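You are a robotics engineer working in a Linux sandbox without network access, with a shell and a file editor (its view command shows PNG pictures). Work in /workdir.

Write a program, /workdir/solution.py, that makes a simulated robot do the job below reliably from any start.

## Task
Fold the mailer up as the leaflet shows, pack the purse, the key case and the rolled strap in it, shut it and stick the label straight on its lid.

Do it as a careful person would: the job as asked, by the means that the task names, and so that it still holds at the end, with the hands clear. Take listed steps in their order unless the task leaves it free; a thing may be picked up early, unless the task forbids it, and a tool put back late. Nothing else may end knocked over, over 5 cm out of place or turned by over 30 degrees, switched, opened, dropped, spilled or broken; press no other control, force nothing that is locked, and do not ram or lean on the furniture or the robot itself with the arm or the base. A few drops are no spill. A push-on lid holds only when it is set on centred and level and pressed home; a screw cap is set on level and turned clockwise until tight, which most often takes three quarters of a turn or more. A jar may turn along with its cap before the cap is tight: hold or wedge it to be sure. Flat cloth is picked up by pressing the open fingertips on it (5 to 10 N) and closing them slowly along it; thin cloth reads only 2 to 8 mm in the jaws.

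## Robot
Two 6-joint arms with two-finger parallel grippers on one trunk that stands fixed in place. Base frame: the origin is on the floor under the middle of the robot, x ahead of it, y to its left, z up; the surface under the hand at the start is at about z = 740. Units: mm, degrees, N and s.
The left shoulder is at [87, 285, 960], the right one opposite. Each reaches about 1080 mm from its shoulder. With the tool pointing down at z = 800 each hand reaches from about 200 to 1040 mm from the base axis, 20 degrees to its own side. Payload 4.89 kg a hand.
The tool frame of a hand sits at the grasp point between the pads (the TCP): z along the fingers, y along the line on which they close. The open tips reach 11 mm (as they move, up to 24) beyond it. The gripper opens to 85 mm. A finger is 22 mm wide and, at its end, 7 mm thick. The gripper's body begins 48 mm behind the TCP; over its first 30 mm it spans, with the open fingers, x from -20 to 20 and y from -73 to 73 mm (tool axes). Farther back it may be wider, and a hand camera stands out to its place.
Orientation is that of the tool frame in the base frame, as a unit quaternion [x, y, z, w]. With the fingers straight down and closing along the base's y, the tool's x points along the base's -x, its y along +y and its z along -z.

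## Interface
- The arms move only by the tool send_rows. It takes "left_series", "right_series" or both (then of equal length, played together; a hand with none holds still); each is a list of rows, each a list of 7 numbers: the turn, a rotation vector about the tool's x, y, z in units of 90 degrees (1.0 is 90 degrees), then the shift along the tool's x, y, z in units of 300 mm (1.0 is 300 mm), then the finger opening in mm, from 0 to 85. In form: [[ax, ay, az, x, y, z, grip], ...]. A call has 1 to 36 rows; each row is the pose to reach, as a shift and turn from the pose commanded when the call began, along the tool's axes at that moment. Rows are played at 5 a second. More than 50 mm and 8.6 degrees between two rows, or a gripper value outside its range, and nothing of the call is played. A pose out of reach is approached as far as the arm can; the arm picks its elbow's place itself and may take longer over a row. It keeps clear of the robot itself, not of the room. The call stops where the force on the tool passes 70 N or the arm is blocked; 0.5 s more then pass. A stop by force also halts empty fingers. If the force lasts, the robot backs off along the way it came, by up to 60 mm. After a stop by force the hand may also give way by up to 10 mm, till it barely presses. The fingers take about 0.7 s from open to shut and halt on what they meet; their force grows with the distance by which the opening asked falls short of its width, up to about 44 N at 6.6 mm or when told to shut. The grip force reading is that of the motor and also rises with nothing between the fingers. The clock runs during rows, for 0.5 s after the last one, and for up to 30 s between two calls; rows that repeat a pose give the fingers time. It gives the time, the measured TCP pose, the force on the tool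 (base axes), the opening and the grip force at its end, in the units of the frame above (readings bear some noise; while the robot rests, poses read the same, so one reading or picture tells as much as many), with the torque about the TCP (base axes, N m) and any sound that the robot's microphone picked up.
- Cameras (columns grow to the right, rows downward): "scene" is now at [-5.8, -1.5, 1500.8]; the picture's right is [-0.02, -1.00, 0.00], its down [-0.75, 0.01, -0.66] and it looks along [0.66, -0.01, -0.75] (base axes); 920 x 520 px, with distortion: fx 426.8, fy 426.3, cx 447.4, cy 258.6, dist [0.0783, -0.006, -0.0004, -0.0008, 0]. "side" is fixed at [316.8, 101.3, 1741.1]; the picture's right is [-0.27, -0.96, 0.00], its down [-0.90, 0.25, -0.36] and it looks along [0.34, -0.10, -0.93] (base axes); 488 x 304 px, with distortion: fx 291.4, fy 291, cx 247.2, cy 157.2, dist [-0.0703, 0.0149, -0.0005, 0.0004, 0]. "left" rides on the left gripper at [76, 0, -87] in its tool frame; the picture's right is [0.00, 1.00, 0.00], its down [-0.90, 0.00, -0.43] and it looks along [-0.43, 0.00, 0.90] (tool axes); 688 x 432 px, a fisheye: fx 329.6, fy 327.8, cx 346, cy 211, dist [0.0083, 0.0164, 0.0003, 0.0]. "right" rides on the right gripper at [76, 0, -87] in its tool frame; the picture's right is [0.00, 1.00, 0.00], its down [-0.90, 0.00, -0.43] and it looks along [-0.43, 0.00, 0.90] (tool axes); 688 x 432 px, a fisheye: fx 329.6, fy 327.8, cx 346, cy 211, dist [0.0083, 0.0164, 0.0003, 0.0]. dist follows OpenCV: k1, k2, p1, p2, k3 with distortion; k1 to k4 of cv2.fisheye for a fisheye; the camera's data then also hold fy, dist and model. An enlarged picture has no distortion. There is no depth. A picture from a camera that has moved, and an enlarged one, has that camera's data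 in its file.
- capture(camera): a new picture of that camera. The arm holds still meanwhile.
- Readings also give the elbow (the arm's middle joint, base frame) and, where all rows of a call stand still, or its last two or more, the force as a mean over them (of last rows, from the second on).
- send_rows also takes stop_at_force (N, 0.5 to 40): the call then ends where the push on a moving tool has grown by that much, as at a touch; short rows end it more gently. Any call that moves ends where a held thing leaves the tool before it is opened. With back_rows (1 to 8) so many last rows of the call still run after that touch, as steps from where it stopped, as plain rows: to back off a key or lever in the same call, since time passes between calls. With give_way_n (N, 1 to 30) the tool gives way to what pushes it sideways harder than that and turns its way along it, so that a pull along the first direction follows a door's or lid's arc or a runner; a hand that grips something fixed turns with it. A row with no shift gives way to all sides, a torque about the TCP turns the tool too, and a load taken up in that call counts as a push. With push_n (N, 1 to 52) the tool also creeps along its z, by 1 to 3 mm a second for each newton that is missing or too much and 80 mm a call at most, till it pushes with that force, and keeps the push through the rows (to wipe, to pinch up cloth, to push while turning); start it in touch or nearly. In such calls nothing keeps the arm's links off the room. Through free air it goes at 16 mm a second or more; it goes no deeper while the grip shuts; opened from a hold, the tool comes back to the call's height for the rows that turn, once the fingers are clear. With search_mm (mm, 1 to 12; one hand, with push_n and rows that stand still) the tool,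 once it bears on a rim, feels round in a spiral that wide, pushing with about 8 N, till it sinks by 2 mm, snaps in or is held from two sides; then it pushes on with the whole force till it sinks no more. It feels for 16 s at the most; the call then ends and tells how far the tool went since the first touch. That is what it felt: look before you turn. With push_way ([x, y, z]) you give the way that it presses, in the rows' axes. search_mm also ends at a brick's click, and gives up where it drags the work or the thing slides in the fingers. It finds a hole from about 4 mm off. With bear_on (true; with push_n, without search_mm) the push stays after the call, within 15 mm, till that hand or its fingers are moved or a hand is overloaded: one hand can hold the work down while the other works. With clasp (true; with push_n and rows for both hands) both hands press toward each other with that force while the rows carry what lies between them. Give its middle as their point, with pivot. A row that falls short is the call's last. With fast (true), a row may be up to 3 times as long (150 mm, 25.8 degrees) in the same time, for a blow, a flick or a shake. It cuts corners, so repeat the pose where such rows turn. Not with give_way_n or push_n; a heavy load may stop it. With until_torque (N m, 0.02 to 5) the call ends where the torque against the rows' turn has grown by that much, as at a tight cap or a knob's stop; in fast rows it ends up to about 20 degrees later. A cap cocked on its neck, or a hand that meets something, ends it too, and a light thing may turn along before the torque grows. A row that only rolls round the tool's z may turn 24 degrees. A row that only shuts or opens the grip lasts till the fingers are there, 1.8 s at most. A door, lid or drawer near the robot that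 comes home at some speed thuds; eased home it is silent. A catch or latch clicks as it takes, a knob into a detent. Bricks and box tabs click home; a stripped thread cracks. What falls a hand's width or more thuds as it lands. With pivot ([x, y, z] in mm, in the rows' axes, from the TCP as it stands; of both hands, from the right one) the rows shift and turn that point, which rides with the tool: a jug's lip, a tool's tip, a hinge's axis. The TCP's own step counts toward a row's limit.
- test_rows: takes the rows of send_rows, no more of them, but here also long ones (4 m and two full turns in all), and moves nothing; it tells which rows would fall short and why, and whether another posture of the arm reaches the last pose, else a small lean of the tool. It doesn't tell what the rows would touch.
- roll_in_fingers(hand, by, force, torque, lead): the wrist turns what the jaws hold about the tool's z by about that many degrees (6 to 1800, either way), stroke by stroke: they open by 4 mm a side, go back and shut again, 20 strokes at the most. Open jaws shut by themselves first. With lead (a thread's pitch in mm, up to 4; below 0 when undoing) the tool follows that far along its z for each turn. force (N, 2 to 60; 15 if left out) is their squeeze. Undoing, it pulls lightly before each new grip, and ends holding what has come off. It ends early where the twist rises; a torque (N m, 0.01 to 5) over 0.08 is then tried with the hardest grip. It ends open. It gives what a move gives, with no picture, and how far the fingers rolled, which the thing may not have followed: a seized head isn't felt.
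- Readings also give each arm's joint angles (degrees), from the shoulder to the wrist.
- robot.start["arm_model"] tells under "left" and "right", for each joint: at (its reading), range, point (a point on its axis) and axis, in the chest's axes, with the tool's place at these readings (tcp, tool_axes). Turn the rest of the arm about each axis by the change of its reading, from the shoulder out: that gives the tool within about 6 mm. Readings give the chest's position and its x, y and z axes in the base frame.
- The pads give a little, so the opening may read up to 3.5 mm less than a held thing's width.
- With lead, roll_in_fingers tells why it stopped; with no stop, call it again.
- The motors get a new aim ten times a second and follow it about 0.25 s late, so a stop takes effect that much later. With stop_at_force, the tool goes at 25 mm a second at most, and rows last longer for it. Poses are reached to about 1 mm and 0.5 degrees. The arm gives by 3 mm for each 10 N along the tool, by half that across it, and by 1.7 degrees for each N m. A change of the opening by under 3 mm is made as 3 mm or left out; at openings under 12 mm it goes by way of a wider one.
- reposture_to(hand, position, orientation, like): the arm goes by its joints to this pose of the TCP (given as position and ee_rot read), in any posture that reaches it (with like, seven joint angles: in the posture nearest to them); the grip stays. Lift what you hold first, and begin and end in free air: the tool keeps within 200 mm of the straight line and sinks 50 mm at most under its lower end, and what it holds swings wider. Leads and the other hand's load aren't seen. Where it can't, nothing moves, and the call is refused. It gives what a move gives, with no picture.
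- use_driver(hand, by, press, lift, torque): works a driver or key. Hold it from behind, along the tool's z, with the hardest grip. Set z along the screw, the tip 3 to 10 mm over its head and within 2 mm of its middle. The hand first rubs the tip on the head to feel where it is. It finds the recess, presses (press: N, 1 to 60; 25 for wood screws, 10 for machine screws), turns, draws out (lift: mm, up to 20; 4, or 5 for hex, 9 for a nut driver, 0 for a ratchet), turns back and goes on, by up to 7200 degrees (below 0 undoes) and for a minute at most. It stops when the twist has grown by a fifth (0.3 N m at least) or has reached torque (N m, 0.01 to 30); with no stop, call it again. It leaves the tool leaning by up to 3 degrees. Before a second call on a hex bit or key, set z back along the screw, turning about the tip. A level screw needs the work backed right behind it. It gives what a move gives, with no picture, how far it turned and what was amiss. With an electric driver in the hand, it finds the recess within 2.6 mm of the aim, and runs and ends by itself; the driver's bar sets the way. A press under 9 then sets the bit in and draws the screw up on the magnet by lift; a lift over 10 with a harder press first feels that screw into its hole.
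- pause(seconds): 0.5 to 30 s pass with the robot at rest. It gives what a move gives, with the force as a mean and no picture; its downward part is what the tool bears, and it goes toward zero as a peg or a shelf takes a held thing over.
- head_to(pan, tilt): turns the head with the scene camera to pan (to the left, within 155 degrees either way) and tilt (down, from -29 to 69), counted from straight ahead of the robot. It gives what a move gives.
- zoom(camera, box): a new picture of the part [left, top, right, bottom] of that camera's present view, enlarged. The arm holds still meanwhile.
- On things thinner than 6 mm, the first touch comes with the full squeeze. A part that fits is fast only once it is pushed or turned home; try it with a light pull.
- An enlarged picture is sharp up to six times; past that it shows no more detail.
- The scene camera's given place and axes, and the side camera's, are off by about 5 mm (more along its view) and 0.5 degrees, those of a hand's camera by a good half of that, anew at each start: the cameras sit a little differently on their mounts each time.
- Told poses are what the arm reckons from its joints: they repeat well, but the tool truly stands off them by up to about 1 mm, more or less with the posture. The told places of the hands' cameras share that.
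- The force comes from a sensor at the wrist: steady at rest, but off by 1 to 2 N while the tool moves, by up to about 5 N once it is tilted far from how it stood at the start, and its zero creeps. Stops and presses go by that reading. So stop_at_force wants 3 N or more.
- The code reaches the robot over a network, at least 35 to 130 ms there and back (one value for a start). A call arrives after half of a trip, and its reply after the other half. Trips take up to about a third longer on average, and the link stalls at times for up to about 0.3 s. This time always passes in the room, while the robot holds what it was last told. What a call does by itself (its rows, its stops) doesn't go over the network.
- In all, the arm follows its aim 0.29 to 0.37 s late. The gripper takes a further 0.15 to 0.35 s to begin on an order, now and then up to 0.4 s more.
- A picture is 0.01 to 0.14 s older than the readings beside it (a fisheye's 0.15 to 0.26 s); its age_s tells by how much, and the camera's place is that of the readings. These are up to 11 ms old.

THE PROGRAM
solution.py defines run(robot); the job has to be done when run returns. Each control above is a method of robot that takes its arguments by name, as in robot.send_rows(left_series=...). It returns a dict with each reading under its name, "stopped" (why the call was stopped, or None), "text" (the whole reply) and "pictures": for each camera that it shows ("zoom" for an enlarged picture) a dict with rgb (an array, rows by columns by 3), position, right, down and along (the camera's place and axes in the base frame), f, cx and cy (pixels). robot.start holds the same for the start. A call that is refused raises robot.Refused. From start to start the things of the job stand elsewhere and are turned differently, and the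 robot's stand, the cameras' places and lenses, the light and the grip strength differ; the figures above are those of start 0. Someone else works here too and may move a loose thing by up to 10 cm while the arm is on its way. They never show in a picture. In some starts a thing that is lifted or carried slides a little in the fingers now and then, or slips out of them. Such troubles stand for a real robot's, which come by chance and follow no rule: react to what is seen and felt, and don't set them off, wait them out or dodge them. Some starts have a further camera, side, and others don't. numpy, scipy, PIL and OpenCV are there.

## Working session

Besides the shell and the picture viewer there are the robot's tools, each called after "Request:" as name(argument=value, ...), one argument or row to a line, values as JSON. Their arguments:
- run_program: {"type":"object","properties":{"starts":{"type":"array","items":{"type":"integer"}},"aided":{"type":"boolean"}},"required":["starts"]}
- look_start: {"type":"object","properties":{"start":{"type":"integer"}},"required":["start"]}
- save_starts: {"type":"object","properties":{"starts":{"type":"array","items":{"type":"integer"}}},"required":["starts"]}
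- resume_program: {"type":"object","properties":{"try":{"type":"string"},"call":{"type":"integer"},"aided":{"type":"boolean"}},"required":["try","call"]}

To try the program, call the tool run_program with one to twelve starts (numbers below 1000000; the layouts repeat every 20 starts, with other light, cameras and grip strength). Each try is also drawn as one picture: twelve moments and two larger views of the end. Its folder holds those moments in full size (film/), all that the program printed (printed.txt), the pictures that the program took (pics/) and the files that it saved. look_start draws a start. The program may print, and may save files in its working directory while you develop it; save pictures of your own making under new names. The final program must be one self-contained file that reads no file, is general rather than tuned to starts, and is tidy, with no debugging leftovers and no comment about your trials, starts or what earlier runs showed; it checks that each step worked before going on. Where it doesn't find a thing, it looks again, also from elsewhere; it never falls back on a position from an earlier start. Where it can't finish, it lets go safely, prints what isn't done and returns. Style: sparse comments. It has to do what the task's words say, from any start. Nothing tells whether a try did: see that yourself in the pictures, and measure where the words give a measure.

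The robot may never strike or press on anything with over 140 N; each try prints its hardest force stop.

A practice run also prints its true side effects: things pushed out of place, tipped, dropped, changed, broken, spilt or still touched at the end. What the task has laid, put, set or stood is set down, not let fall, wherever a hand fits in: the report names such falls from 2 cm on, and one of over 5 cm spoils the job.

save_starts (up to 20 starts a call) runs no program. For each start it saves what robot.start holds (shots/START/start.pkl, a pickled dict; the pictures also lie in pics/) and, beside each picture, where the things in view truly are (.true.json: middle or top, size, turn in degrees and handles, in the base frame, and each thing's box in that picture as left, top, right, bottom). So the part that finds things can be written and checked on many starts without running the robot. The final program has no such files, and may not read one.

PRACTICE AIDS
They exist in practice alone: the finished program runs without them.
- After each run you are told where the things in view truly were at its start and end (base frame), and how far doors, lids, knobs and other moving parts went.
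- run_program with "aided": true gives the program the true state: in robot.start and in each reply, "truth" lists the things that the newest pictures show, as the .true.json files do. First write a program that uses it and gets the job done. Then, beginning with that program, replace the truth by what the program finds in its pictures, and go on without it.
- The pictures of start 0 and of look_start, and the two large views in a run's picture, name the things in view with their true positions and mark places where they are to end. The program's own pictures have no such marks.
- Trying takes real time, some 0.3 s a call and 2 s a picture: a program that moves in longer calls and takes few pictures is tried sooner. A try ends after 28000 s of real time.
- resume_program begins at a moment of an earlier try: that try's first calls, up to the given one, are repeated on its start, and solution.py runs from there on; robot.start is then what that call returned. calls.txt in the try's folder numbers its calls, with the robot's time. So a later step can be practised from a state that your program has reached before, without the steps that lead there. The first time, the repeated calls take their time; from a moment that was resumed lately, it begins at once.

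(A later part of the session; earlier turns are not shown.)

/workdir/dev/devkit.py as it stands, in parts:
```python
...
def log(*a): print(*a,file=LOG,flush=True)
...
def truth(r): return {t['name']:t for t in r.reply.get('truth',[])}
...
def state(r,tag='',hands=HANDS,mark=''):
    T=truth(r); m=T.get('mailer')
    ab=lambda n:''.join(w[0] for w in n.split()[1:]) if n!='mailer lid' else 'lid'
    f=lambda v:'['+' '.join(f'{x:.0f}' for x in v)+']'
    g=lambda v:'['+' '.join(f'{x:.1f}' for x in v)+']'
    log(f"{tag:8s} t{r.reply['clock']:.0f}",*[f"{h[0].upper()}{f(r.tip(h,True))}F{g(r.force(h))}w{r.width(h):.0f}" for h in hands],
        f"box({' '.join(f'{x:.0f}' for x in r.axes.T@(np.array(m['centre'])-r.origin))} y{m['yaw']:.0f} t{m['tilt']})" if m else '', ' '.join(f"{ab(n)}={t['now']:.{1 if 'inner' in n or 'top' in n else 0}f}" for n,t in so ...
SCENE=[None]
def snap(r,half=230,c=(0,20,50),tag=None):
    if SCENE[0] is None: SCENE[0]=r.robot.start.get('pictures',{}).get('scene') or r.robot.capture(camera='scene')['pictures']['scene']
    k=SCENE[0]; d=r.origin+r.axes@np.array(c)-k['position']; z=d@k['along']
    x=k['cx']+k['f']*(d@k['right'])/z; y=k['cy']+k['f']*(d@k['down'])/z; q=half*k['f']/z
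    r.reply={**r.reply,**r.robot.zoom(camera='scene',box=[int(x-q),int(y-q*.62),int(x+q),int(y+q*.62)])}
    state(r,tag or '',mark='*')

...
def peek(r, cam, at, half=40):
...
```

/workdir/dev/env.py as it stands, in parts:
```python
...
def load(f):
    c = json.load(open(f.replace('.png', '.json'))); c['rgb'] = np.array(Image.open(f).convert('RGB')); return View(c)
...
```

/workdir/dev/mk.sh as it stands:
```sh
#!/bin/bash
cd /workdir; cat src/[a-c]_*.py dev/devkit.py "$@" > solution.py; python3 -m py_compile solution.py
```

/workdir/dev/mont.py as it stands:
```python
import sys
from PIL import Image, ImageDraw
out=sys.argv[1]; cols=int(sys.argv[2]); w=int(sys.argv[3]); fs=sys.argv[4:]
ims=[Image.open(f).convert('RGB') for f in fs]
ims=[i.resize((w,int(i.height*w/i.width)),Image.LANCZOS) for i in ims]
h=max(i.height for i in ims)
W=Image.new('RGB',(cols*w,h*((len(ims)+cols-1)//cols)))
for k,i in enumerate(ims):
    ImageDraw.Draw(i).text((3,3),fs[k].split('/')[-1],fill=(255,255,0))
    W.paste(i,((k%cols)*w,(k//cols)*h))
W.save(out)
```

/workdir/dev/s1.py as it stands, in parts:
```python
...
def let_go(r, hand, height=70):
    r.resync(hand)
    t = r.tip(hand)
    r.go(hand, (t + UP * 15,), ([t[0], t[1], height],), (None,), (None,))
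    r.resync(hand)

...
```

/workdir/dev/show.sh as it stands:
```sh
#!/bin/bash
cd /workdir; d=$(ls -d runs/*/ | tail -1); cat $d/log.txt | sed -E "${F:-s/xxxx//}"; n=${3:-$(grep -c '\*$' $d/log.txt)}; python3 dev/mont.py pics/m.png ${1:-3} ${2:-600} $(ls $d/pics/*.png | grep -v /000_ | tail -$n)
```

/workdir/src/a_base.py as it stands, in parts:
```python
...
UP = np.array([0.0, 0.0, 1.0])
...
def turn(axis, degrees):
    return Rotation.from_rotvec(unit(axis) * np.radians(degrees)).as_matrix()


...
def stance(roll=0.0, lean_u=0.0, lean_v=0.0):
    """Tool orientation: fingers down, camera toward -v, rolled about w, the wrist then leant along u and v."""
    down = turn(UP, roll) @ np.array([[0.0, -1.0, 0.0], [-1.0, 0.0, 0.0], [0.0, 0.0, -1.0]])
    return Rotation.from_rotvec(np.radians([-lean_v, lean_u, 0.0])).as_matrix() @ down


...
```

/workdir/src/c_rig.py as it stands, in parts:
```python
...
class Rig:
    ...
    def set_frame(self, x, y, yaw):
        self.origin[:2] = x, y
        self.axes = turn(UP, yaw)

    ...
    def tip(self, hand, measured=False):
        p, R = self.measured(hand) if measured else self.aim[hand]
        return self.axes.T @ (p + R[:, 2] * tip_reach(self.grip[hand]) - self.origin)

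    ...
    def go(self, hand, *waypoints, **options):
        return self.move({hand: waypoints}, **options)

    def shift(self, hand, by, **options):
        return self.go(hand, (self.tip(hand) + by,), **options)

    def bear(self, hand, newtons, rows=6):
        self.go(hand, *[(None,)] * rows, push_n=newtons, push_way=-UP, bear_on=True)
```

```bash
cd /workdir && d=$(ls -d runs/*/ | tail -1); cut -c1-230 $d/log.txt
```

```text
start    t426 L[-18 99 53]F[1.9 0.6 0.1]w0 R[199 -78 150]F[-1.3 -1.3 -0.8]w64 box(0 0 1 y-89 t0) bw=91 fw=89 lbe=90 liw=93.6 llw=95 low=90 lwt=85.7 lid=91 riw=98.9 row=90 rwt=80.3 tf=88
(0, 633.0, -272.0, -82.0) 6 right hand would fall short: row 5, 6 (row 5: joint 4 at its end (1 is at the shoulder); short by 26.0 mm and 8.0 degrees; another posture of the arm reaches the last pose)
(1, 788.0, -222.0, -101.0) 6 ok
(2, 649.0, -373.0, -119.0) 6 right hand would fall short: row 5, 6 (row 5: joint 4 at its end (1 is at the shoulder); short by 20.0 mm and 7.0 degrees; another posture of the arm reaches the last pose)
(3, 642.0, -375.0, -70.0) 6 right hand would fall short: row 5 (row 5: the arm would meet the robot's body; short by 26.0 mm and 8.0 degrees; another posture of the arm reaches the last pose)
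(4, 576.0, -242.0, -90.0) 5 right hand would fall short: row 4, 5 (row 4: joint 4 at its end (1 is at the shoulder); short by 30.0 mm and 10.0 degrees; another posture of the arm reaches the last pose)
(5, 607.0, -271.0, -106.0) 6 right hand would fall short: row 5, 6 (row 5: joint 4 at its end (1 is at the shoulder); short by 12.0 mm and 4.0 degrees; another posture of the arm reaches the last pose)
(6, 705.0, -266.0, -110.0) 6 ok
(7, 688.0, -280.0, -76.0) 6 right hand would fall short: row 5 (row 5: joint 4 at its end (1 is at the shoulder); short by 7.0 mm and 2.0 degrees; another posture of the arm reaches the last pose)
(8, 773.0, -428.0, -102.0) 6 ok
(9, 588.0, -226.0, -96.0) 6 right hand would fall short: row 5, 6 (row 5: joint 4 at its end (1 is at the shoulder); short by 12.0 mm and 4.0 degrees; another posture of the arm reaches the last pose)
(10, 674.0, -359.0, -79.0) 6 right hand would fall short: row 5, 6 (row 5: joint 4 at its end (1 is at the shoulder); short by 12.0 mm and 4.0 degrees; another posture of the arm reaches the last pose)
(11, 596.0, -219.0, -103.0) 6 ok
(12, 510.0, -365.0, -90.0) 5 right hand would fall short: row 2, 3, 4, 5 (row 2: the arm would meet the robot's body; short by 38.0 mm and 9.0 degrees; another posture of the arm reaches the last pose)
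(13, 719.0, -238.0, -126.0) 6 ok
(14, 752.0, -240.0, -94.0) 6 ok
(15, 670.0, -239.0, -112.0) 6 ok
(16, 593.0, -388.0, -91.0) 6 right hand would fall short: row 4, 5, 6 (row 4: the arm would meet the robot's body; short by 24.0 mm and 8.0 degrees; another posture of the arm reaches the last pose)
(17, 707.0, -266.0, -120.0) 6 ok
(18, 627.0, -300.0, -91.0) 6 right hand would fall short: row 5, 6 (row 5: joint 4 at its end (1 is at the shoulder); short by 26.0 mm and 9.0 degrees; another posture of the arm reaches the last pose)
(19, 666.0, -299.0, -126.0) 6 ok
(465, 100) 6 right hand would fall short: row 4, 5, 6 (row 4: the arm would meet the robot's body; short by 6.0 mm and 2.0 degrees; no clear posture reaches the last pose from here; it does with the tool turned by
(465, 0) 5 right hand would fall short: row 3, 4, 5 (row 3: the arm would meet the robot's body; short by 7.0 mm and 2.0 degrees; no clear posture reaches the last pose from here; it does with the tool turned by
(465, -100) 5 right hand would fall short: row 3, 4, 5 (row 3: the arm would meet the robot's body; short by 8.0 mm and 3.0 degrees; no clear posture reaches the last pose from here; it does with the tool turned by
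(500, 100) 6 right hand would fall short: row 5, 6 (row 5: the arm would meet the robot's body; short by 25.0 mm and 0.0 degrees; no clear posture reaches the last pose from here; it does with the tool turned by [
(500, 0) 5 right hand would fall short: row 4, 5 (row 4: the arm would meet the robot's body; short by 29.0 mm and 0.0 degrees; no clear posture reaches the last pose from here; it does with the tool turned by [
(500, -100) 5 right hand would fall short: row 4, 5 (row 4: the arm would meet the robot's body; short by 31.0 mm and 0.0 degrees; no clear posture reaches the last pose from here; it does with the tool turned by [
(540, 100) 6 right hand would fall short: row 6 (row 6: the arm would meet the robot's body; short by 5.0 mm and 0.0 degrees; no clear posture reaches the last pose from here; it does with the tool turned by [0.0,
(540, 0) 5 right hand would fall short: row 5 (row 5: the arm would meet the robot's body; short by 8.0 mm and 0.0 degrees; no clear posture reaches the last pose from here; it does with the tool turned by [0.0,
(540, -100) 5 right hand would fall short: row 5 (row 5: the arm would meet the robot's body; short by 8.0 mm and 0.0 degrees; no clear posture reaches the last pose from here; it does with the tool turned by [0.0,
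(580, 100) 6 ok
(580, 0) 5 ok
(580, -100) 5 ok
```

```bash
cd /workdir && python3 - <<'EOF'
import pickle, numpy as np
np.set_printoptions(precision=2, suppress=True)
s=pickle.load(open('shots/0/start.pkl','rb'))
import pprint; pprint.pprint(s['arm_model']['right'],width=200)
print([k for k in s])
for k in range(20):
    s=pickle.load(open(f'shots/{k}/start.pkl','rb')); print(k,s['chest position'],np.array(s['chest axes'])[0],s['left_position'],s['right_position'],s['right_joint angles'],s['head pan, tilt'])
EOF
grep -n "(465, 100)" runs/049_start0/log.txt
```

```text
{'at': [10.66, 15.45, 0.0, 90.17, 105.68, 89.88, 10.59],
 'axis': [[0.0, 0.0, 1.0], [-0.1849, 0.9828, 0.0], [0.0, 0.0, 0.0], [-0.1849, 0.9828, 0.0], [0.1849, -0.9828, 0.0], [-0.9828, -0.1849, -0.001], [0.0006, 0.0023, -1.0]],
 'point': [[60.0, -420.0, 0.0], [34.5, -284.4, 0.0], [34.5, -284.4, 0.0], [170.0, -392.2, 409.6], [541.0, -322.4, 304.1], [517.5, -197.6, 304.1], [615.8, -178.8, 204.2]],
 'range': [[-170.0, 170.0], [-95.0, 112.0], [0.0, 0.0], [2.0, 164.0], [-66.0, 273.0], [-170.0, 170.0], [-175.0, 175.0]],
 'slides': [False, False, False, False, False, False, False],
 'tcp': [615.9, -178.5, 62.1],
 'tool_axes': [[-1.0, -0.0012, -0.0006], [-0.0012, 1.0, 0.0023], [0.0006, 0.0023, -1.0]]}
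['stopped', 'text', 'clock', 'left_position', 'left_ee_rot', 'left_force', 'left_wrist_torque', 'left_grip_width', 'left_gripper_force', 'left_joint angles', 'left_elbow', 'right_position', 'right_ee_rot', 'right_force', 'right_wrist_torque', 'right_grip_width', 'right_gripper_force', 'right_joint angles', 'right_elbow', 'chest position', 'chest axes', 'head pan, tilt', 'pictures', 'arm_model']
0 [0.0, 0.2, 960.0] [1. 0. 0.] [516.7, 373.4, 1053.4] [615.9, -178.5, 1022.1] [10.7, 15.5, 0.0, 90.2, 105.7, 89.9, 10.6] [-1.0, 49.0]
1 [-0.0, -0.0, 960.0] [1. 0. 0.] [610.6, 433.7, 1012.5] [676.6, -94.3, 977.3] [16.8, 29.3, 0.0, 77.2, 106.6, 90.0, 16.7] [9.3, 43.9]
2 [-0.0, -0.2, 960.0] [1. 0. 0.] [529.0, 185.7, 1060.9] [623.2, -273.3, 1054.3] [1.3, 11.2, 0.0, 90.6, 101.9, 90.0, 1.3] [-2.6, 48.8]
3 [-0.1, -0.1, 959.9] [1. 0. 0.] [694.3, 352.1, 1046.4] [632.2, -164.0, 1009.2] [11.7, 18.7, 0.0, 87.8, 106.5, 90.0, 11.7] [-4.2, 50.9]
4 [-0.0, -0.0, 959.9] [1. 0. 0.] [668.7, 452.1, 1067.5] [545.5, -127.4, 1070.5] [17.4, 8.8, 0.0, 91.2, 99.9, 90.0, 17.3] [3.6, 47.9]
5 [-0.1, 0.2, 959.9] [1. 0. 0.] [658.3, 436.9, 1072.3] [609.3, -146.5, 991.8] [13.8, 17.7, 0.0, 91.9, 109.6, 90.0, 13.8] [12.3, 52.1]
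6 [-0.1, -0.1, 959.9] [1. 0. 0.] [531.8, 381.5, 980.5] [649.5, -107.3, 994.1] [16.4, 24.7, 0.0, 81.5, 106.2, 90.0, 16.3] [1.1, 49.1]
7 [0.1, 0.1, 960.1] [1. 0. 0.] [620.0, 458.7, 984.1] [640.9, -202.8, 1010.1] [8.0, 17.8, 0.0, 88.9, 106.7, 90.0, 8.0] [7.9, 46.5]
8 [-0.2, -0.0, 960.0] [1. 0. 0.] [673.5, 319.0, 997.6] [527.8, -188.9, 1045.0] [11.4, 3.3, 0.0, 101.0, 104.4, 90.0, 11.5] [-10.4, 44.6]
9 [-0.0, -0.1, 960.0] [1. 0. 0.] [540.3, 391.2, 1005.2] [552.4, -89.5, 1078.3] [20.8, 12.2, 0.0, 85.9, 98.1, 90.1, 20.7] [5.1, 48.6]
10 [0.2, 0.1, 960.1] [1. 0. 0.] [560.4, 361.4, 1002.7] [587.6, -81.5, 1039.1] [20.3, 17.7, 0.0, 84.6, 102.3, 90.0, 20.3] [-4.7, 50.5]
11 [0.0, 0.0, 960.1] [1. 0. 0.] [418.5, 465.3, 1067.0] [643.4, -64.8, 978.3] [20.0, 27.4, 0.0, 79.9, 107.3, 90.0, 20.0] [5.1, 48.8]
12 [-0.0, -0.0, 959.9] [1. 0. 0.] [579.4, 385.5, 1049.4] [595.2, -204.0, 1064.5] [8.6, 10.3, 0.0, 90.2, 100.5, 90.0, 8.6] [-2.3, 53.6]
13 [0.2, 0.0, 959.9] [1. 0. 0.] [608.5, 457.7, 1033.2] [613.2, -174.9, 1079.2] [11.1, 13.8, 0.0, 83.7, 97.5, 90.0, 11.2] [-1.6, 47.0]
14 [0.0, 0.0, 960.0] [1. 0. 0.] [463.2, 393.4, 1043.7] [554.8, -80.1, 1023.5] [21.6, 14.7, 0.0, 91.0, 105.8, 90.0, 21.6] [0.9, 46.9]
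15 [0.2, -0.0, 960.2] [1. 0. 0.] [610.2, 383.6, 982.4] [557.8, -53.6, 1067.3] [23.8, 15.8, 0.0, 83.1, 99.0, 89.9, 23.6] [1.7, 49.3]
16 [-0.0, 0.0, 960.0] [1. 0. 0.] [567.3, 242.7, 1028.3] [592.6, -194.7, 1013.9] [9.5, 12.1, 0.0, 95.7, 107.8, 90.0, 9.5] [-4.8, 53.9]
17 [-0.0, 0.0, 960.1] [1. 0. 0.] [611.6, 351.4, 1065.9] [534.3, -170.0, 1041.4] [13.3, 5.4, 0.0, 99.4, 104.8, 90.0, 13.3] [-0.7, 46.8]
18 [0.2, -0.1, 960.0] [1. 0. 0.] [555.3, 414.2, 1008.9] [607.1, -147.3, 1049.8] [13.8, 15.4, 0.0, 86.1, 101.4, 90.0, 13.9] [5.4, 47.1]
19 [0.1, 0.0, 959.9] [1. 0. 0.] [596.1, 312.8, 986.2] [642.1, -176.7, 994.0] [10.4, 19.9, 0.0, 88.5, 108.4, 89.9, 10.4] [1.6, 47.5]
22:(465, 100) 6 right hand would fall short: row 4, 5, 6 (row 4: the arm would meet the robot's body; short by 6.0 mm and 2.0 degrees; no clear posture reaches the last pose from here; it does with the tool turned by
```

```bash
cd /workdir && cat > dev/s5.py <<'EOF'

def lab(r, tag):
    t = truth(r).get('label')
    log(tag, 'label', t and (r.axes.T @ (np.array(t['centre']) - r.origin), t['yaw'], t['tilt'], t['size'], t['foot_top_z']))

def take_label(r, skew, tilt=20, bite=15):
    Q = turn(UP, skew); R = Q @ stance(90, 0, tilt - 90)
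    at = np.array([0, bite - 23, 73.]); up = np.array([0, 23 - (46 - bite) * np.cos(np.radians(tilt)), 75 + (46 - bite) * np.sin(np.radians(tilt))])
    r.go('right', (at + Q @ [0, -30, 110], Q @ stance(90, 0, -35), 26), (at - R[:, 2] * 40, R), (at - R[:, 2] * 15,), (at,), (None,)); snap(r, half=90, c=(0, 0, 75), tag='in'); lab(r, 'in')
    r.go('right', (up - UP * 3, None, 10), (None,), (None,), step=4); state(r, 'lift'); lab(r, 'lift')
    r.go('right', (up, None, 0), (None,), (None,), (None,)); snap(r, half=90, c=(0, 0, 75), tag='shut'); lab(r, 'shut')
    r.go('right', (up + [0, -5, 25],), step=8); snap(r, half=90, c=(0, 0, 75), tag='up'); lab(r, 'up')
    return R, up
EOF
cat > dev/m.py <<'EOF'

def main(r):
    r.go('left', ([-200, 60, 150], stance(-90)))
    r.set_frame(633, -272, -82)
    take_label(r, -20)
    peek(r, 'right', r.tip('right'), 60)
EOF
dev/mk.sh dev/s1.py dev/s2.py dev/s3.py dev/s4.py dev/s5.py dev/m.py
```

```text
(no output)
```

Request:
resume_program(
  try="047_start0",
  call=177,
  aided=true,
)

```text
start 0: the program ran to its end; ended at 437 s after 11 calls; force stops 0; side effects: parcel label is still touched; picture: runs/050_start0/film.png
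truly, at the start (base frame, mm): mailer middle [637.0, 42.0, 741.0], turned -81.0 degrees; purse middle [617.0, 347.0, 758.0], turned -77.0 degrees; mailer inside top [641.0, 43.0, 743.0], turned -81.0 degrees; key case middle [702.0, 357.0, 758.0], turned -88.0 degrees; rolled strap middle [786.0, 366.0, 759.0], turned 97.0 degrees; label middle [633.0, -272.0, 815.0], turned -82.0 degrees; label feeder middle [692.0, -263.0, 777.0], turned -82.0 degrees; mailer right inner wall middle [665.0, -138.0, 741.0], turned to 0.0 degrees (shut 90.0, open 0.0); mailer right wall top middle [660.0, -108.0, 741.0], turned to 0.0 degrees (shut 90.0, open 0.0); mailer right front ear middle [575.0, -82.0, 741.0], turned to -0.0 degrees (shut 90.0, open 0.0); mailer right outer wall middle [655.0, -77.0, 741.0], turned to -0.0 degrees (shut 90.0, open 0.0); mailer right back ear middle [734.0, -58.0, 741.0], turned to 0.0 degrees (shut 90.0, open 0.0); mailer front wall middle [557.0, 30.0, 741.0], turned to -0.0 degrees (shut 90.0, open 0.0); mailer left inner wall middle [610.0, 222.0, 741.0], turned to 0.0 degrees (shut 90.0, open 0.0); order board middle [702.0, 357.0, 744.0], turned -83.0 degrees; mailer right lid wing middle [813.0, -34.0, 741.0], turned to 0.0 degrees (shut 90.0, open 0.0)
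truly, at the end (base frame, mm): mailer middle [608.0, 25.0, 741.0], turned -89.0 degrees; label middle [630.0, -272.0, 848.0], turned -84.0 degrees; label feeder middle [692.0, -263.0, 777.0], turned -82.0 degrees; mailer left wall top middle [607.0, 115.0, 797.0], turned to 85.7 degrees (shut 90.0, open 0.0); mailer left back ear middle [637.0, 115.0, 767.0], turned to 89.5 degrees (shut 90.0, open 0.0); mailer left outer wall middle [607.0, 119.0, 769.0], turned to 89.5 degrees (shut 90.0, open 0.0); mailer left inner wall middle [607.0, 111.0, 770.0], turned to 93.6 degrees (shut 90.0, open 0.0); mailer left lid wing middle [608.0, 105.0, 774.0], turned to 95.2 degrees (shut 90.0, open 0.0); mailer right wall top middle [609.0, -65.0, 797.0], turned to 80.3 degrees (shut 90.0, open 0.0); order board middle [703.0, 359.0, 744.0], turned -83.0 degrees; mailer right outer wall middle [609.0, -69.0, 769.0], turned to 89.6 degrees (shut 90.0, open 0.0); mailer right inner wall middle [609.0, -61.0, 771.0], turned to 98.9 degrees (shut 90.0, open 0.0); mailer lid middle [609.0, 25.0, 794.0], turned to 91.4 degrees (shut 90.0, open 0.0); mailer back wall middle [662.0, 26.0, 769.0], turned to 91.1 degrees (shut 90.0, open 0.0); mailer front wall middle [554.0, 24.0, 769.0], turned to 89.3 degrees (shut 90.0, open 0.0)
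truly, parts that move: mailer right inner wall turns from 90 (shut) to 0 (open) degrees: 0 at the start, 0 to 98.9 on the way, 98.9 at the end; mailer right wall top turns from 90 (shut) to 0 (open) degrees: 0 at the start, 0 to 80.3 on the way, 80.3 at the end; mailer right front ear turns from 90 (shut) to 0 (open) degrees: -0 at the start, -0 to -0 on the way, -0 at the end; mailer right outer wall turns from 90 (shut) to 0 (open) degrees: -0 at the start, -0 to 89.6 on the way, 89.6 at the end; mailer right back ear turns from 90 (shut) to 0 (open) degrees: 0 at the start, 0 to 0 on the way, 0 at the end; mailer front wall turns from 90 (shut) to 0 (open) degrees: -0 at the start, -0 to 89.3 on the way, 89.3 at the end; mailer left inner wall turns from 90 (shut) to 0 (open) degrees: 0 at the start, 0 to 93.6 on the way, 93.6 at the end; mailer right lid wing turns from 90 (shut) to 0 (open) degrees: 0 at the start, 0 to 0 on the way, 0 at the end
```

```bash
cd /workdir && F='s/ box\(.*//' dev/show.sh 2 600 4
```

```text
start    t426 L[-18 99 53]F[1.9 0.6 0.1]w0 R[199 -78 150]F[-1.3 -1.3 -0.8]w64
in       t431 L[-489 100 150]F[0.5 0.2 -0.1]w0 R[1 -7 74]F[-1.9 -3.2 -1.6]w26
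in label (array([ 0.,  0., 75.]), -82.0, 0, [80.0, 46.0, 0.0], [815.0, 816.0])
lift     t433 L[-489 100 150]F[0.4 0.1 -0.6]w0 R[-0 -6 83]F[-1.6 -3.4 -1.6]w10
lift label (array([-0.9,  1.1, 80. ]), -83.0, 10, [80.0, 46.0, 0.0], [815.0, 825.0])
shut     t434 L[-489 100 149]F[0.6 0.4 -0.7]w0 R[1 -6 86]F[-1.7 -3.1 -2.2]w0
shut label (array([ 0.3,  2. , 85. ]), -84.0, 18, [80.0, 46.0, 0.0], [815.0, 835.0])
up       t436 L[-489 100 149]F[1.0 0.4 -0.2]w0 R[-0 -11 111]F[-1.7 -3.2 -1.7]w0
up label (array([ -0.6,  -4. , 108. ]), -84.0, 19, [80.0, 46.0, 0.0], [837.0, 860.0])
peek     t436 L[-489 100 149]F[1.0 0.4 -0.2]w0 R[-0 -11 111]F[-1.7 -3.2 -1.7]w0
```

View /workdir/pics/m.png

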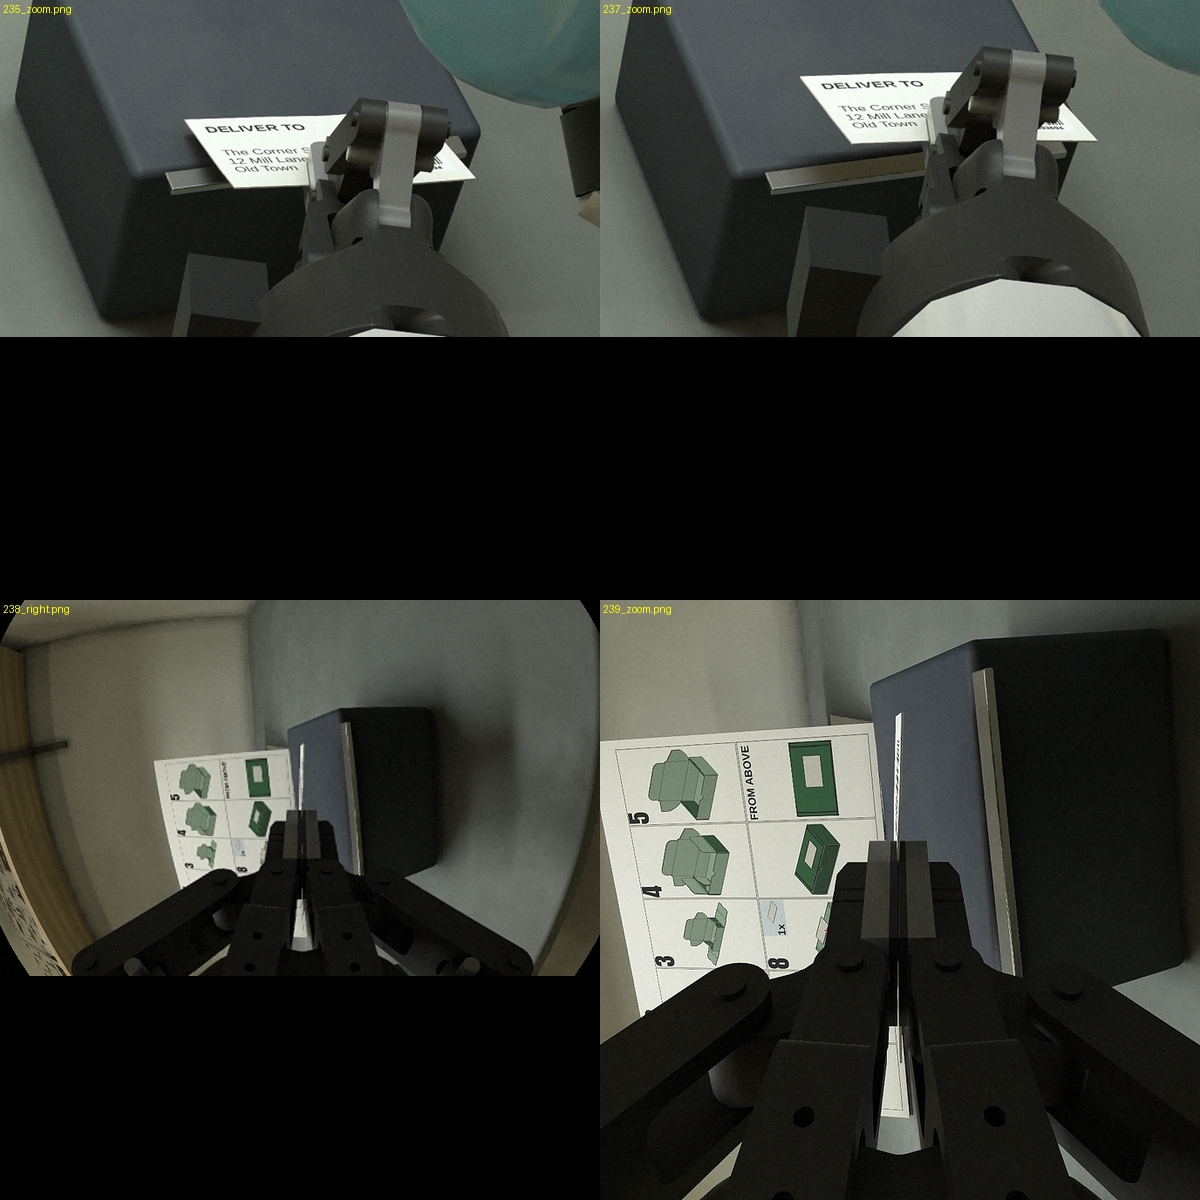

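```bash
cd /workdir && cat >> dev/s5.py <<'EOF'

def lay_way(skew, bite=15, slope=24):
    Q = turn([1, 0, 0], -slope); R = Q @ turn(UP, skew) @ stance(90, 0, -90)
    return np.array([20, 25, 57.]) + Q @ [0, bite - 46, 0], R
EOF
cat > dev/m.py <<'EOF'

def main(r):
    p, R = lay_way(-18)
    r.go('right', (r.tip('right') + UP * 20,), (p + UP * 60, R), (p + UP * 10,), (None,), carrying=True); snap(r, half=110, c=(0, 0, 57), tag='over'); lab(r, 'over')
    r.go('right', (p - UP * 1,), (None,), step=3, carrying=True); snap(r, half=110, c=(0, 0, 57), tag='touch'); lab(r, 'touch')
    r.go('right', (p + UP * 4, None, 10), (None,), (None,), (None,)); snap(r, half=110, c=(0, 0, 57), tag='open'); lab(r, 'open')
    for i in range(3):
        r.shift('right', [0, -8, 0], step=3); state(r, 'out'); lab(r, 'out')
    r.shift('right', [0, -30, 30], step=10); snap(r, half=110, c=(0, 0, 57), tag='out'); lab(r, 'out')
EOF
dev/mk.sh dev/s1.py dev/s2.py dev/s3.py dev/s4.py dev/s5.py dev/m.py; tail -2 runs/050_start0/calls.txt
```

```text
187 436.4 s capture
188 436.6 s zoom
```

Request:
resume_program(
  try="050_start0",
  call=188,
  aided=true,
)

```text
start 0: the program ran to its end; ended at 450 s after 12 calls; force stops 0; side effects: parcel label is still touched; picture: runs/051_start0/film.png
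truly, at the start (base frame, mm): mailer middle [637.0, 42.0, 741.0], turned -81.0 degrees; purse middle [617.0, 347.0, 758.0], turned -77.0 degrees; mailer inside top [641.0, 43.0, 743.0], turned -81.0 degrees; key case middle [702.0, 357.0, 758.0], turned -88.0 degrees; rolled strap middle [786.0, 366.0, 759.0], turned 97.0 degrees; label middle [633.0, -272.0, 815.0], turned -82.0 degrees; label feeder middle [692.0, -263.0, 777.0], turned -82.0 degrees; mailer right inner wall middle [665.0, -138.0, 741.0], turned to 0.0 degrees (shut 90.0, open 0.0); mailer right wall top middle [660.0, -108.0, 741.0], turned to 0.0 degrees (shut 90.0, open 0.0); mailer right front ear middle [575.0, -82.0, 741.0], turned to -0.0 degrees (shut 90.0, open 0.0); mailer right outer wall middle [655.0, -77.0, 741.0], turned to -0.0 degrees (shut 90.0, open 0.0); mailer right back ear middle [734.0, -58.0, 741.0], turned to 0.0 degrees (shut 90.0, open 0.0); mailer front wall middle [557.0, 30.0, 741.0], turned to -0.0 degrees (shut 90.0, open 0.0); mailer left inner wall middle [610.0, 222.0, 741.0], turned to 0.0 degrees (shut 90.0, open 0.0); order board middle [702.0, 357.0, 744.0], turned -83.0 degrees; mailer right lid wing middle [813.0, -34.0, 741.0], turned to 0.0 degrees (shut 90.0, open 0.0)
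truly, at the end (base frame, mm): mailer middle [608.0, 25.0, 741.0], turned -89.0 degrees; label middle [556.0, 4.0, 836.0], turned -87.0 degrees; mailer front wall middle [554.0, 24.0, 769.0], turned to 89.3 degrees (shut 90.0, open 0.0); mailer tuck flap middle [557.0, 24.0, 768.0], turned to 88.1 degrees (shut 90.0, open 0.0); mailer lid middle [609.0, 25.0, 794.0], turned to 91.4 degrees (shut 90.0, open 0.0); mailer right wall top middle [609.0, -65.0, 797.0], turned to 80.3 degrees (shut 90.0, open 0.0); mailer right front ear middle [578.0, -65.0, 768.0], turned to 89.5 degrees (shut 90.0, open 0.0); mailer right lid wing middle [610.0, -55.0, 774.0], turned to 94.4 degrees (shut 90.0, open 0.0); mailer right inner wall middle [609.0, -61.0, 771.0], turned to 98.9 degrees (shut 90.0, open 0.0); mailer right outer wall middle [609.0, -69.0, 769.0], turned to 89.6 degrees (shut 90.0, open 0.0); mailer left wall top middle [607.0, 115.0, 797.0], turned to 85.7 degrees (shut 90.0, open 0.0); mailer left front ear middle [576.0, 115.0, 768.0], turned to 89.5 degrees (shut 90.0, open 0.0); mailer left lid wing middle [608.0, 105.0, 774.0], turned to 95.2 degrees (shut 90.0, open 0.0); mailer left inner wall middle [607.0, 111.0, 770.0], turned to 93.6 degrees (shut 90.0, open 0.0); mailer back wall middle [662.0, 26.0, 769.0], turned to 91.1 degrees (shut 90.0, open 0.0); mailer left outer wall middle [607.0, 119.0, 769.0], turned to 89.5 degrees (shut 90.0, open 0.0)
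truly, parts that move: mailer right inner wall turns from 90 (shut) to 0 (open) degrees: 0 at the start, 0 to 98.9 on the way, 98.9 at the end; mailer right wall top turns from 90 (shut) to 0 (open) degrees: 0 at the start, 0 to 80.3 on the way, 80.3 at the end; mailer right front ear turns from 90 (shut) to 0 (open) degrees: -0 at the start, -0 to 89.5 on the way, 89.5 at the end; mailer right outer wall turns from 90 (shut) to 0 (open) degrees: -0 at the start, -0 to 89.6 on the way, 89.6 at the end; mailer right back ear turns from 90 (shut) to 0 (open) degrees: 0 at the start, 0 to 0 on the way, 0 at the end; mailer front wall turns from 90 (shut) to 0 (open) degrees: -0 at the start, -0 to 89.3 on the way, 89.3 at the end; mailer left inner wall turns from 90 (shut) to 0 (open) degrees: 0 at the start, 0 to 93.6 on the way, 93.6 at the end; mailer right lid wing turns from 90 (shut) to 0 (open) degrees: 0 at the start, 0 to 94.4 on the way, 94.4 at the end
```

```bash
cd /workdir && F='s/ box\(.*//' dev/show.sh 2 600 4
```

```text
start    t437 L[-200 59 150]F[0.8 0.1 0.0]w0 R[299 9 111]F[-1.5 -3.5 -1.9]w0
over     t440 L[-200 59 150]F[0.7 -0.1 0.0]w0 R[20 -4 80]F[-0.9 -3.5 -1.0]w0
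over label (array([20. ,  2.7, 75. ]), -88.0, 26, [80.0, 46.0, 0.0], [805.0, 826.0])
touch    t442 L[-200 59 150]F[0.3 0.1 0.0]w0 R[20 -4 69]F[-1.2 -3.1 -1.0]w0
touch label (array([20.1,  3.7, 66. ]), -88.0, 26, [80.0, 46.0, 0.0], [797.0, 815.0])
open     t444 L[-200 59 150]F[0.3 -0.0 0.1]w0 R[20 -3 74]F[-1.1 -3.5 -1.8]w10
open label (array([20. ,  1.7, 66. ]), -87.0, 22, [80.0, 46.0, 0.0], [797.0, 816.0])
out      t445 L[-200 59 150]F[0.2 0.5 -0.3]w0 R[20 -12 74]F[-1.3 -2.4 -1.6]w10
out label (array([19.9, -6.3, 66. ]), -87.0, 22, [80.0, 46.0, 0.0], [797.0, 816.0])
out      t446 L[-200 59 150]F[0.7 0.2 -0.4]w0 R[20 -19 74]F[-0.9 -2.7 -1.7]w10
out label (array([ 19.8, -14.3,  66. ]), -87.0, 22, [80.0, 46.0, 0.0], [797.0, 816.0])
out      t448 L[-200 59 150]F[0.5 0.5 -0.1]w0 R[20 -28 74]F[-1.1 -2.5 -1.6]w10
out label (array([ 19.6, -22.3,  66. ]), -87.0, 22, [80.0, 46.0, 0.0], [797.0, 815.0])
out      t450 L[-200 59 150]F[0.3 -0.0 -0.2]w0 R[20 -58 104]F[-0.9 -2.8 -1.9]w10
out label (array([ 20.1, -52.4,  96. ]), -87.0, 22, [80.0, 46.0, 0.0], [827.0, 846.0])
```

View /workdir/pics/m.png

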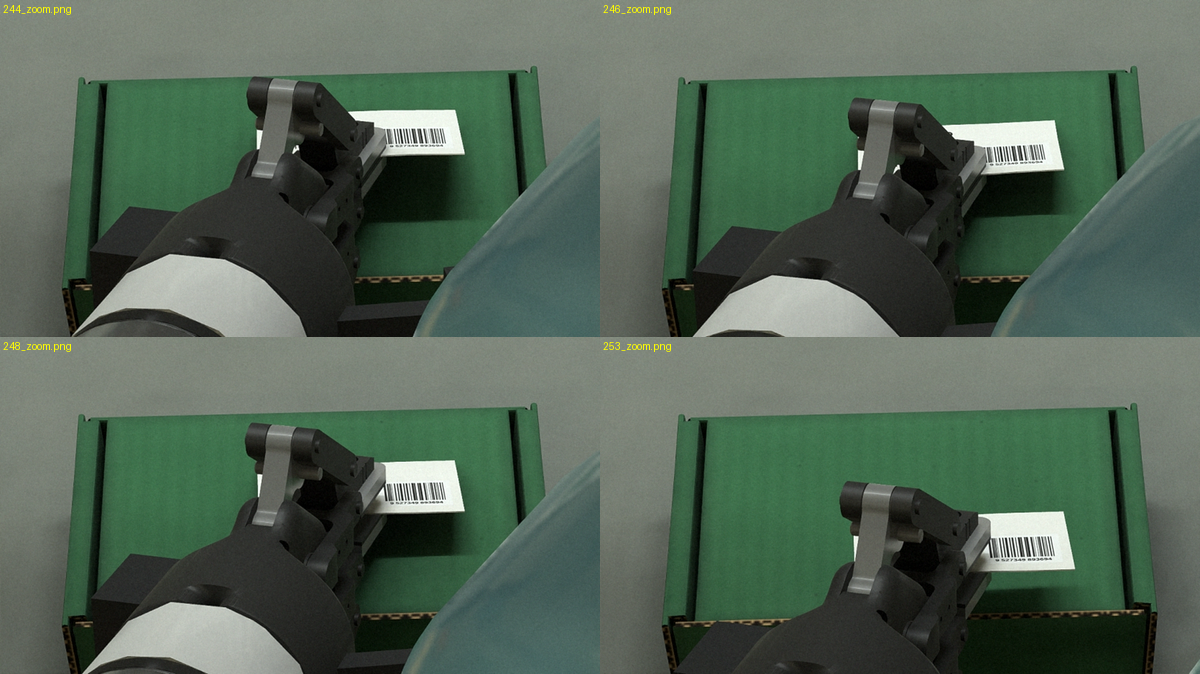

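```bash
cd /workdir && sed -n '189,194p' runs/051_start0/calls.txt; cat > dev/m.py <<'EOF'

def main(r):
    RL = stance(0, -25, 28)
    RL = turn([1, 0, 0], -25) @ stance(-90, 0, 0)
    at = np.array([20, 21, 57.])
    r.go('left', ([-120, 80, 150], RL), (at + [0, 15, 40],), (at + UP * 12,), (None,)); state(r, 'L'); 
    r.go('left', (at - UP * 6,), stop_at_force=5); state(r, 'Ltouch'); lab(r, 'Ltouch')
    r.bear('left', 10); snap(r, half=110, c=(0, 0, 57), tag='bear'); lab(r, 'bear')
    peek(r, 'left', at, 50)
    p = r.tip('right')
    r.go('right', (p + UP * 4, None, 10), (None,), (None,), (None,)); state(r, 'open'); lab(r, 'open')
    for i in range(4):
        r.shift('right', [0, -6, 0], step=3); state(r, 'out'); lab(r, 'out')
    r.shift('right', [0, -30, 30], step=10); r.shift('right', [150, 0, 30]); snap(r, half=110, c=(0, 0, 57), tag='out'); lab(r, 'out')
    let_go(r, 'left', 110); snap(r, half=110, c=(0, 0, 57), tag='out'); lab(r, 'out')
    peek(r, 'left', at, 50)
EOF
dev/mk.sh dev/s1.py dev/s2.py dev/s3.py dev/s4.py dev/s5.py dev/m.py
```

```text
189 439.8 s send_rows
190 439.9 s capture
191 440.1 s zoom
192 441.9 s send_rows
193 442.0 s zoom
194 443.6 s send_rows
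```

Request:
resume_program(
  try="051_start0",
  call=192,
  aided=true,
)

```text
start 0: the program crashed; ended at 442 s after 1 calls; force stops 0; side effects: parcel label is still touched; picture: runs/052_start0/film.png
truly, at the start (base frame, mm): mailer middle [637.0, 42.0, 741.0], turned -81.0 degrees; purse middle [617.0, 347.0, 758.0], turned -77.0 degrees; mailer inside top [641.0, 43.0, 743.0], turned -81.0 degrees; key case middle [702.0, 357.0, 758.0], turned -88.0 degrees; rolled strap middle [786.0, 366.0, 759.0], turned 97.0 degrees; label middle [633.0, -272.0, 815.0], turned -82.0 degrees; label feeder middle [692.0, -263.0, 777.0], turned -82.0 degrees; mailer right inner wall middle [665.0, -138.0, 741.0], turned to 0.0 degrees (shut 90.0, open 0.0); mailer right wall top middle [660.0, -108.0, 741.0], turned to 0.0 degrees (shut 90.0, open 0.0); mailer right front ear middle [575.0, -82.0, 741.0], turned to -0.0 degrees (shut 90.0, open 0.0); mailer right outer wall middle [655.0, -77.0, 741.0], turned to -0.0 degrees (shut 90.0, open 0.0); mailer right back ear middle [734.0, -58.0, 741.0], turned to 0.0 degrees (shut 90.0, open 0.0); mailer front wall middle [557.0, 30.0, 741.0], turned to -0.0 degrees (shut 90.0, open 0.0); mailer left inner wall middle [610.0, 222.0, 741.0], turned to 0.0 degrees (shut 90.0, open 0.0); order board middle [702.0, 357.0, 744.0], turned -83.0 degrees; mailer right lid wing middle [813.0, -34.0, 741.0], turned to 0.0 degrees (shut 90.0, open 0.0)
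truly, at the end (base frame, mm): mailer middle [608.0, 25.0, 741.0], turned -89.0 degrees; label middle [612.0, 5.0, 806.0], turned -88.0 degrees; mailer lid middle [609.0, 25.0, 794.0], turned to 91.4 degrees (shut 90.0, open 0.0); mailer front wall middle [554.0, 24.0, 769.0], turned to 89.3 degrees (shut 90.0, open 0.0); mailer right wall top middle [609.0, -65.0, 797.0], turned to 80.3 degrees (shut 90.0, open 0.0); mailer right lid wing middle [610.0, -55.0, 774.0], turned to 94.4 degrees (shut 90.0, open 0.0); mailer right inner wall middle [609.0, -61.0, 771.0], turned to 98.9 degrees (shut 90.0, open 0.0); mailer right front ear middle [578.0, -65.0, 768.0], turned to 89.5 degrees (shut 90.0, open 0.0); mailer back wall middle [662.0, 26.0, 769.0], turned to 91.1 degrees (shut 90.0, open 0.0); mailer right outer wall middle [609.0, -69.0, 769.0], turned to 89.6 degrees (shut 90.0, open 0.0); mailer left wall top middle [607.0, 115.0, 797.0], turned to 85.7 degrees (shut 90.0, open 0.0); mailer left inner wall middle [607.0, 111.0, 770.0], turned to 93.6 degrees (shut 90.0, open 0.0); mailer left outer wall middle [607.0, 119.0, 769.0], turned to 89.5 degrees (shut 90.0, open 0.0); order board middle [703.0, 359.0, 744.0], turned -83.0 degrees; label feeder middle [692.0, -263.0, 777.0], turned -82.0 degrees
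truly, parts that move: mailer right inner wall turns from 90 (shut) to 0 (open) degrees: 0 at the start, 0 to 98.9 on the way, 98.9 at the end; mailer right wall top turns from 90 (shut) to 0 (open) degrees: 0 at the start, 0 to 80.3 on the way, 80.3 at the end; mailer right front ear turns from 90 (shut) to 0 (open) degrees: -0 at the start, -0 to 89.5 on the way, 89.5 at the end; mailer right outer wall turns from 90 (shut) to 0 (open) degrees: -0 at the start, -0 to 89.6 on the way, 89.6 at the end; mailer right back ear turns from 90 (shut) to 0 (open) degrees: 0 at the start, 0 to 0 on the way, 0 at the end; mailer front wall turns from 90 (shut) to 0 (open) degrees: -0 at the start, -0 to 89.3 on the way, 89.3 at the end; mailer left inner wall turns from 90 (shut) to 0 (open) degrees: 0 at the start, 0 to 93.6 on the way, 93.6 at the end; mailer right lid wing turns from 90 (shut) to 0 (open) degrees: 0 at the start, 0 to 94.4 on the way, 94.4 at the end
Traceback (most recent call last):
  File "solution.py", line 262, in run
    truebox(r); state(r, 'start')
    ~~~~~~~^^^
  File "solution.py", line 243, in truebox
    t=truth(r)['mailer']; r.set_frame(t['centre'][0],t['centre'][1],t['yaw'])
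      ~~~~~~~~^^^^^^^^^^
KeyError: 'mailer'
```

```bash
cd /workdir && d=$(ls -d runs/*/ | tail -1); sed -E 's/\) [a-z]+=.*/)/' $d/log.txt; python3 dev/mont.py pics/m.png 3 560 $(ls $d/pics/*zoom.png | tail -5)
```

```text
ls: cannot access 'runs/052_start0//pics/*zoom.png': No such file or directory
Traceback (most recent call last):
  File "/workdir/dev/mont.py", line 6, in <module>
    h=max(i.height for i in ims)
ValueError: max() iterable argument is empty
```

View /workdir/pics/m.png

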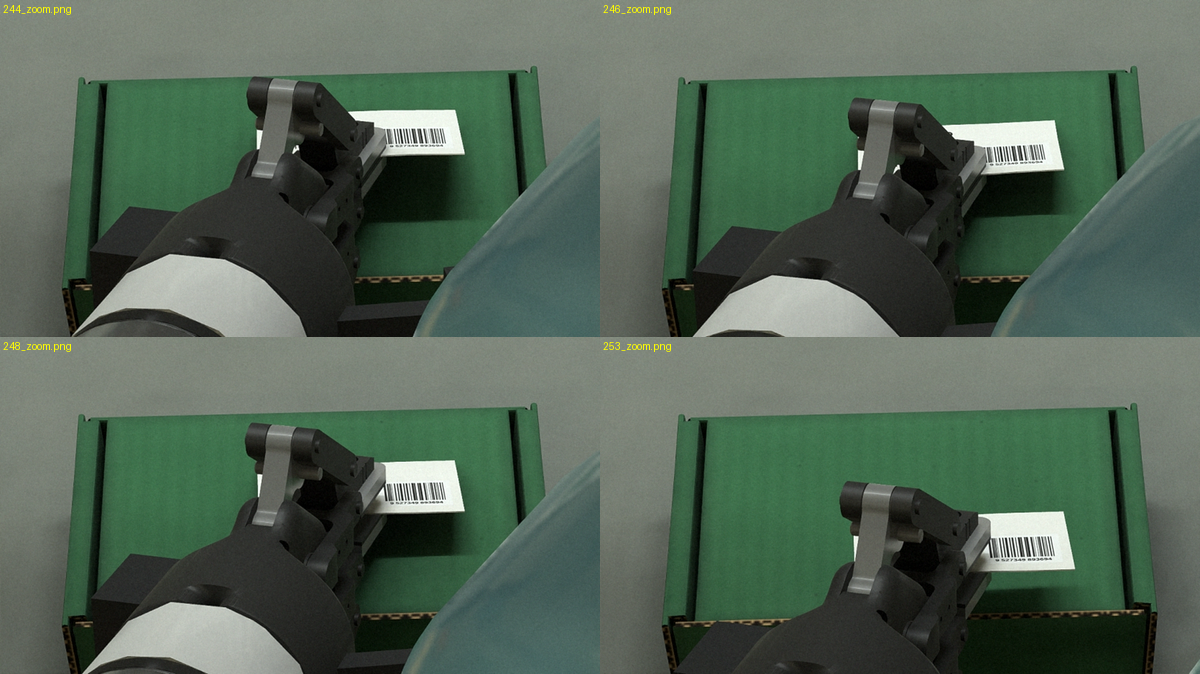

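```bash
cd /workdir && python3 - <<'EOF'
s=open('dev/devkit.py').read()
s=s.replace("    t=truth(r)['mailer']; r.set_frame(t['centre'][0],t['centre'][1],t['yaw'])","    t=truth(r).get('mailer')\n    if t: r.set_frame(t['centre'][0],t['centre'][1],t['yaw'])\n    else: r.set_frame(*BOX)")
s=s.replace("SCENE=[None]","SCENE=[None]; BOX=(608,25,-89)")
open('dev/devkit.py','w').write(s)
EOF
sed -i 's/\[20, 21, 57.\]/[20, 16, 57.]/; s/at + UP \* 12/at + UP * 16/' dev/m.py; dev/mk.sh dev/s1.py dev/s2.py dev/s3.py dev/s4.py dev/s5.py dev/m.py
```

```text
(no output)
```

Request:
resume_program(
  try="051_start0",
  call=192,
  aided=true,
)

```text
start 0: the program ran to its end; ended at 461 s after 20 calls; force stops 0; side effects: none; picture: runs/053_start0/film.png
truly, at the start (base frame, mm): mailer middle [637.0, 42.0, 741.0], turned -81.0 degrees; purse middle [617.0, 347.0, 758.0], turned -77.0 degrees; mailer inside top [641.0, 43.0, 743.0], turned -81.0 degrees; key case middle [702.0, 357.0, 758.0], turned -88.0 degrees; rolled strap middle [786.0, 366.0, 759.0], turned 97.0 degrees; label middle [633.0, -272.0, 815.0], turned -82.0 degrees; label feeder middle [692.0, -263.0, 777.0], turned -82.0 degrees; mailer right inner wall middle [665.0, -138.0, 741.0], turned to 0.0 degrees (shut 90.0, open 0.0); mailer right wall top middle [660.0, -108.0, 741.0], turned to 0.0 degrees (shut 90.0, open 0.0); mailer right front ear middle [575.0, -82.0, 741.0], turned to -0.0 degrees (shut 90.0, open 0.0); mailer right outer wall middle [655.0, -77.0, 741.0], turned to -0.0 degrees (shut 90.0, open 0.0); mailer right back ear middle [734.0, -58.0, 741.0], turned to 0.0 degrees (shut 90.0, open 0.0); mailer front wall middle [557.0, 30.0, 741.0], turned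 to -0.0 degrees (shut 90.0, open 0.0); mailer left inner wall middle [610.0, 222.0, 741.0], turned to 0.0 degrees (shut 90.0, open 0.0); order board middle [702.0, 357.0, 744.0], turned -83.0 degrees; mailer right lid wing middle [813.0, -34.0, 741.0], turned to 0.0 degrees (shut 90.0, open 0.0)
truly, at the end (base frame, mm): label middle [610.0, 4.0, 796.0], turned -86.0 degrees; mailer lid middle [609.0, 25.0, 794.0], turned to 91.5 degrees (shut 90.0, open 0.0); mailer right wall top middle [609.0, -65.0, 797.0], turned to 80.3 degrees (shut 90.0, open 0.0); mailer back wall middle [662.0, 25.0, 769.0], turned to 91.0 degrees (shut 90.0, open 0.0); mailer right lid wing middle [610.0, -56.0, 774.0], turned to 94.4 degrees (shut 90.0, open 0.0); mailer right inner wall middle [609.0, -62.0, 771.0], turned to 98.9 degrees (shut 90.0, open 0.0); mailer right outer wall middle [609.0, -69.0, 769.0], turned to 89.6 degrees (shut 90.0, open 0.0); mailer tuck flap middle [557.0, 24.0, 768.0], turned to 88.0 degrees (shut 90.0, open 0.0); mailer front wall middle [554.0, 24.0, 769.0], turned to 89.3 degrees (shut 90.0, open 0.0); mailer left wall top middle [607.0, 115.0, 797.0], turned to 85.6 degrees (shut 90.0, open 0.0); mailer left lid wing middle [608.0, 105.0, 774.0], turned to 95.2 degrees (shut 90.0, open 0.0); mailer left inner wall middle [607.0, 111.0, 770.0], turned to 93.6 degrees (shut 90.0, open 0.0); mailer left outer wall middle [607.0, 118.0, 769.0], turned to 89.5 degrees (shut 90.0, open 0.0); label feeder middle [692.0, -263.0, 777.0], turned -82.0 degrees; order board middle [703.0, 359.0, 744.0], turned -83.0 degrees; mailer leaflet middle [1068.0, -54.0, 873.0], turned -88.0 degrees
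truly, parts that move: mailer right inner wall turns from 90 (shut) to 0 (open) degrees: 0 at the start, 0 to 98.9 on the way, 98.9 at the end; mailer right wall top turns from 90 (shut) to 0 (open) degrees: 0 at the start, 0 to 80.3 on the way, 80.3 at the end; mailer right front ear turns from 90 (shut) to 0 (open) degrees: -0 at the start, -0 to 89.5 on the way, 89.5 at the end; mailer right outer wall turns from 90 (shut) to 0 (open) degrees: -0 at the start, -0 to 89.6 on the way, 89.6 at the end; mailer right back ear turns from 90 (shut) to 0 (open) degrees: 0 at the start, 0 to 0 on the way, 0 at the end; mailer front wall turns from 90 (shut) to 0 (open) degrees: -0 at the start, -0 to 89.3 on the way, 89.3 at the end; mailer left inner wall turns from 90 (shut) to 0 (open) degrees: 0 at the start, 0 to 93.6 on the way, 93.6 at the end; mailer right lid wing turns from 90 (shut) to 0 (open) degrees: 0 at the start, 0 to 94.4 on the way, 94.4 at the end
```

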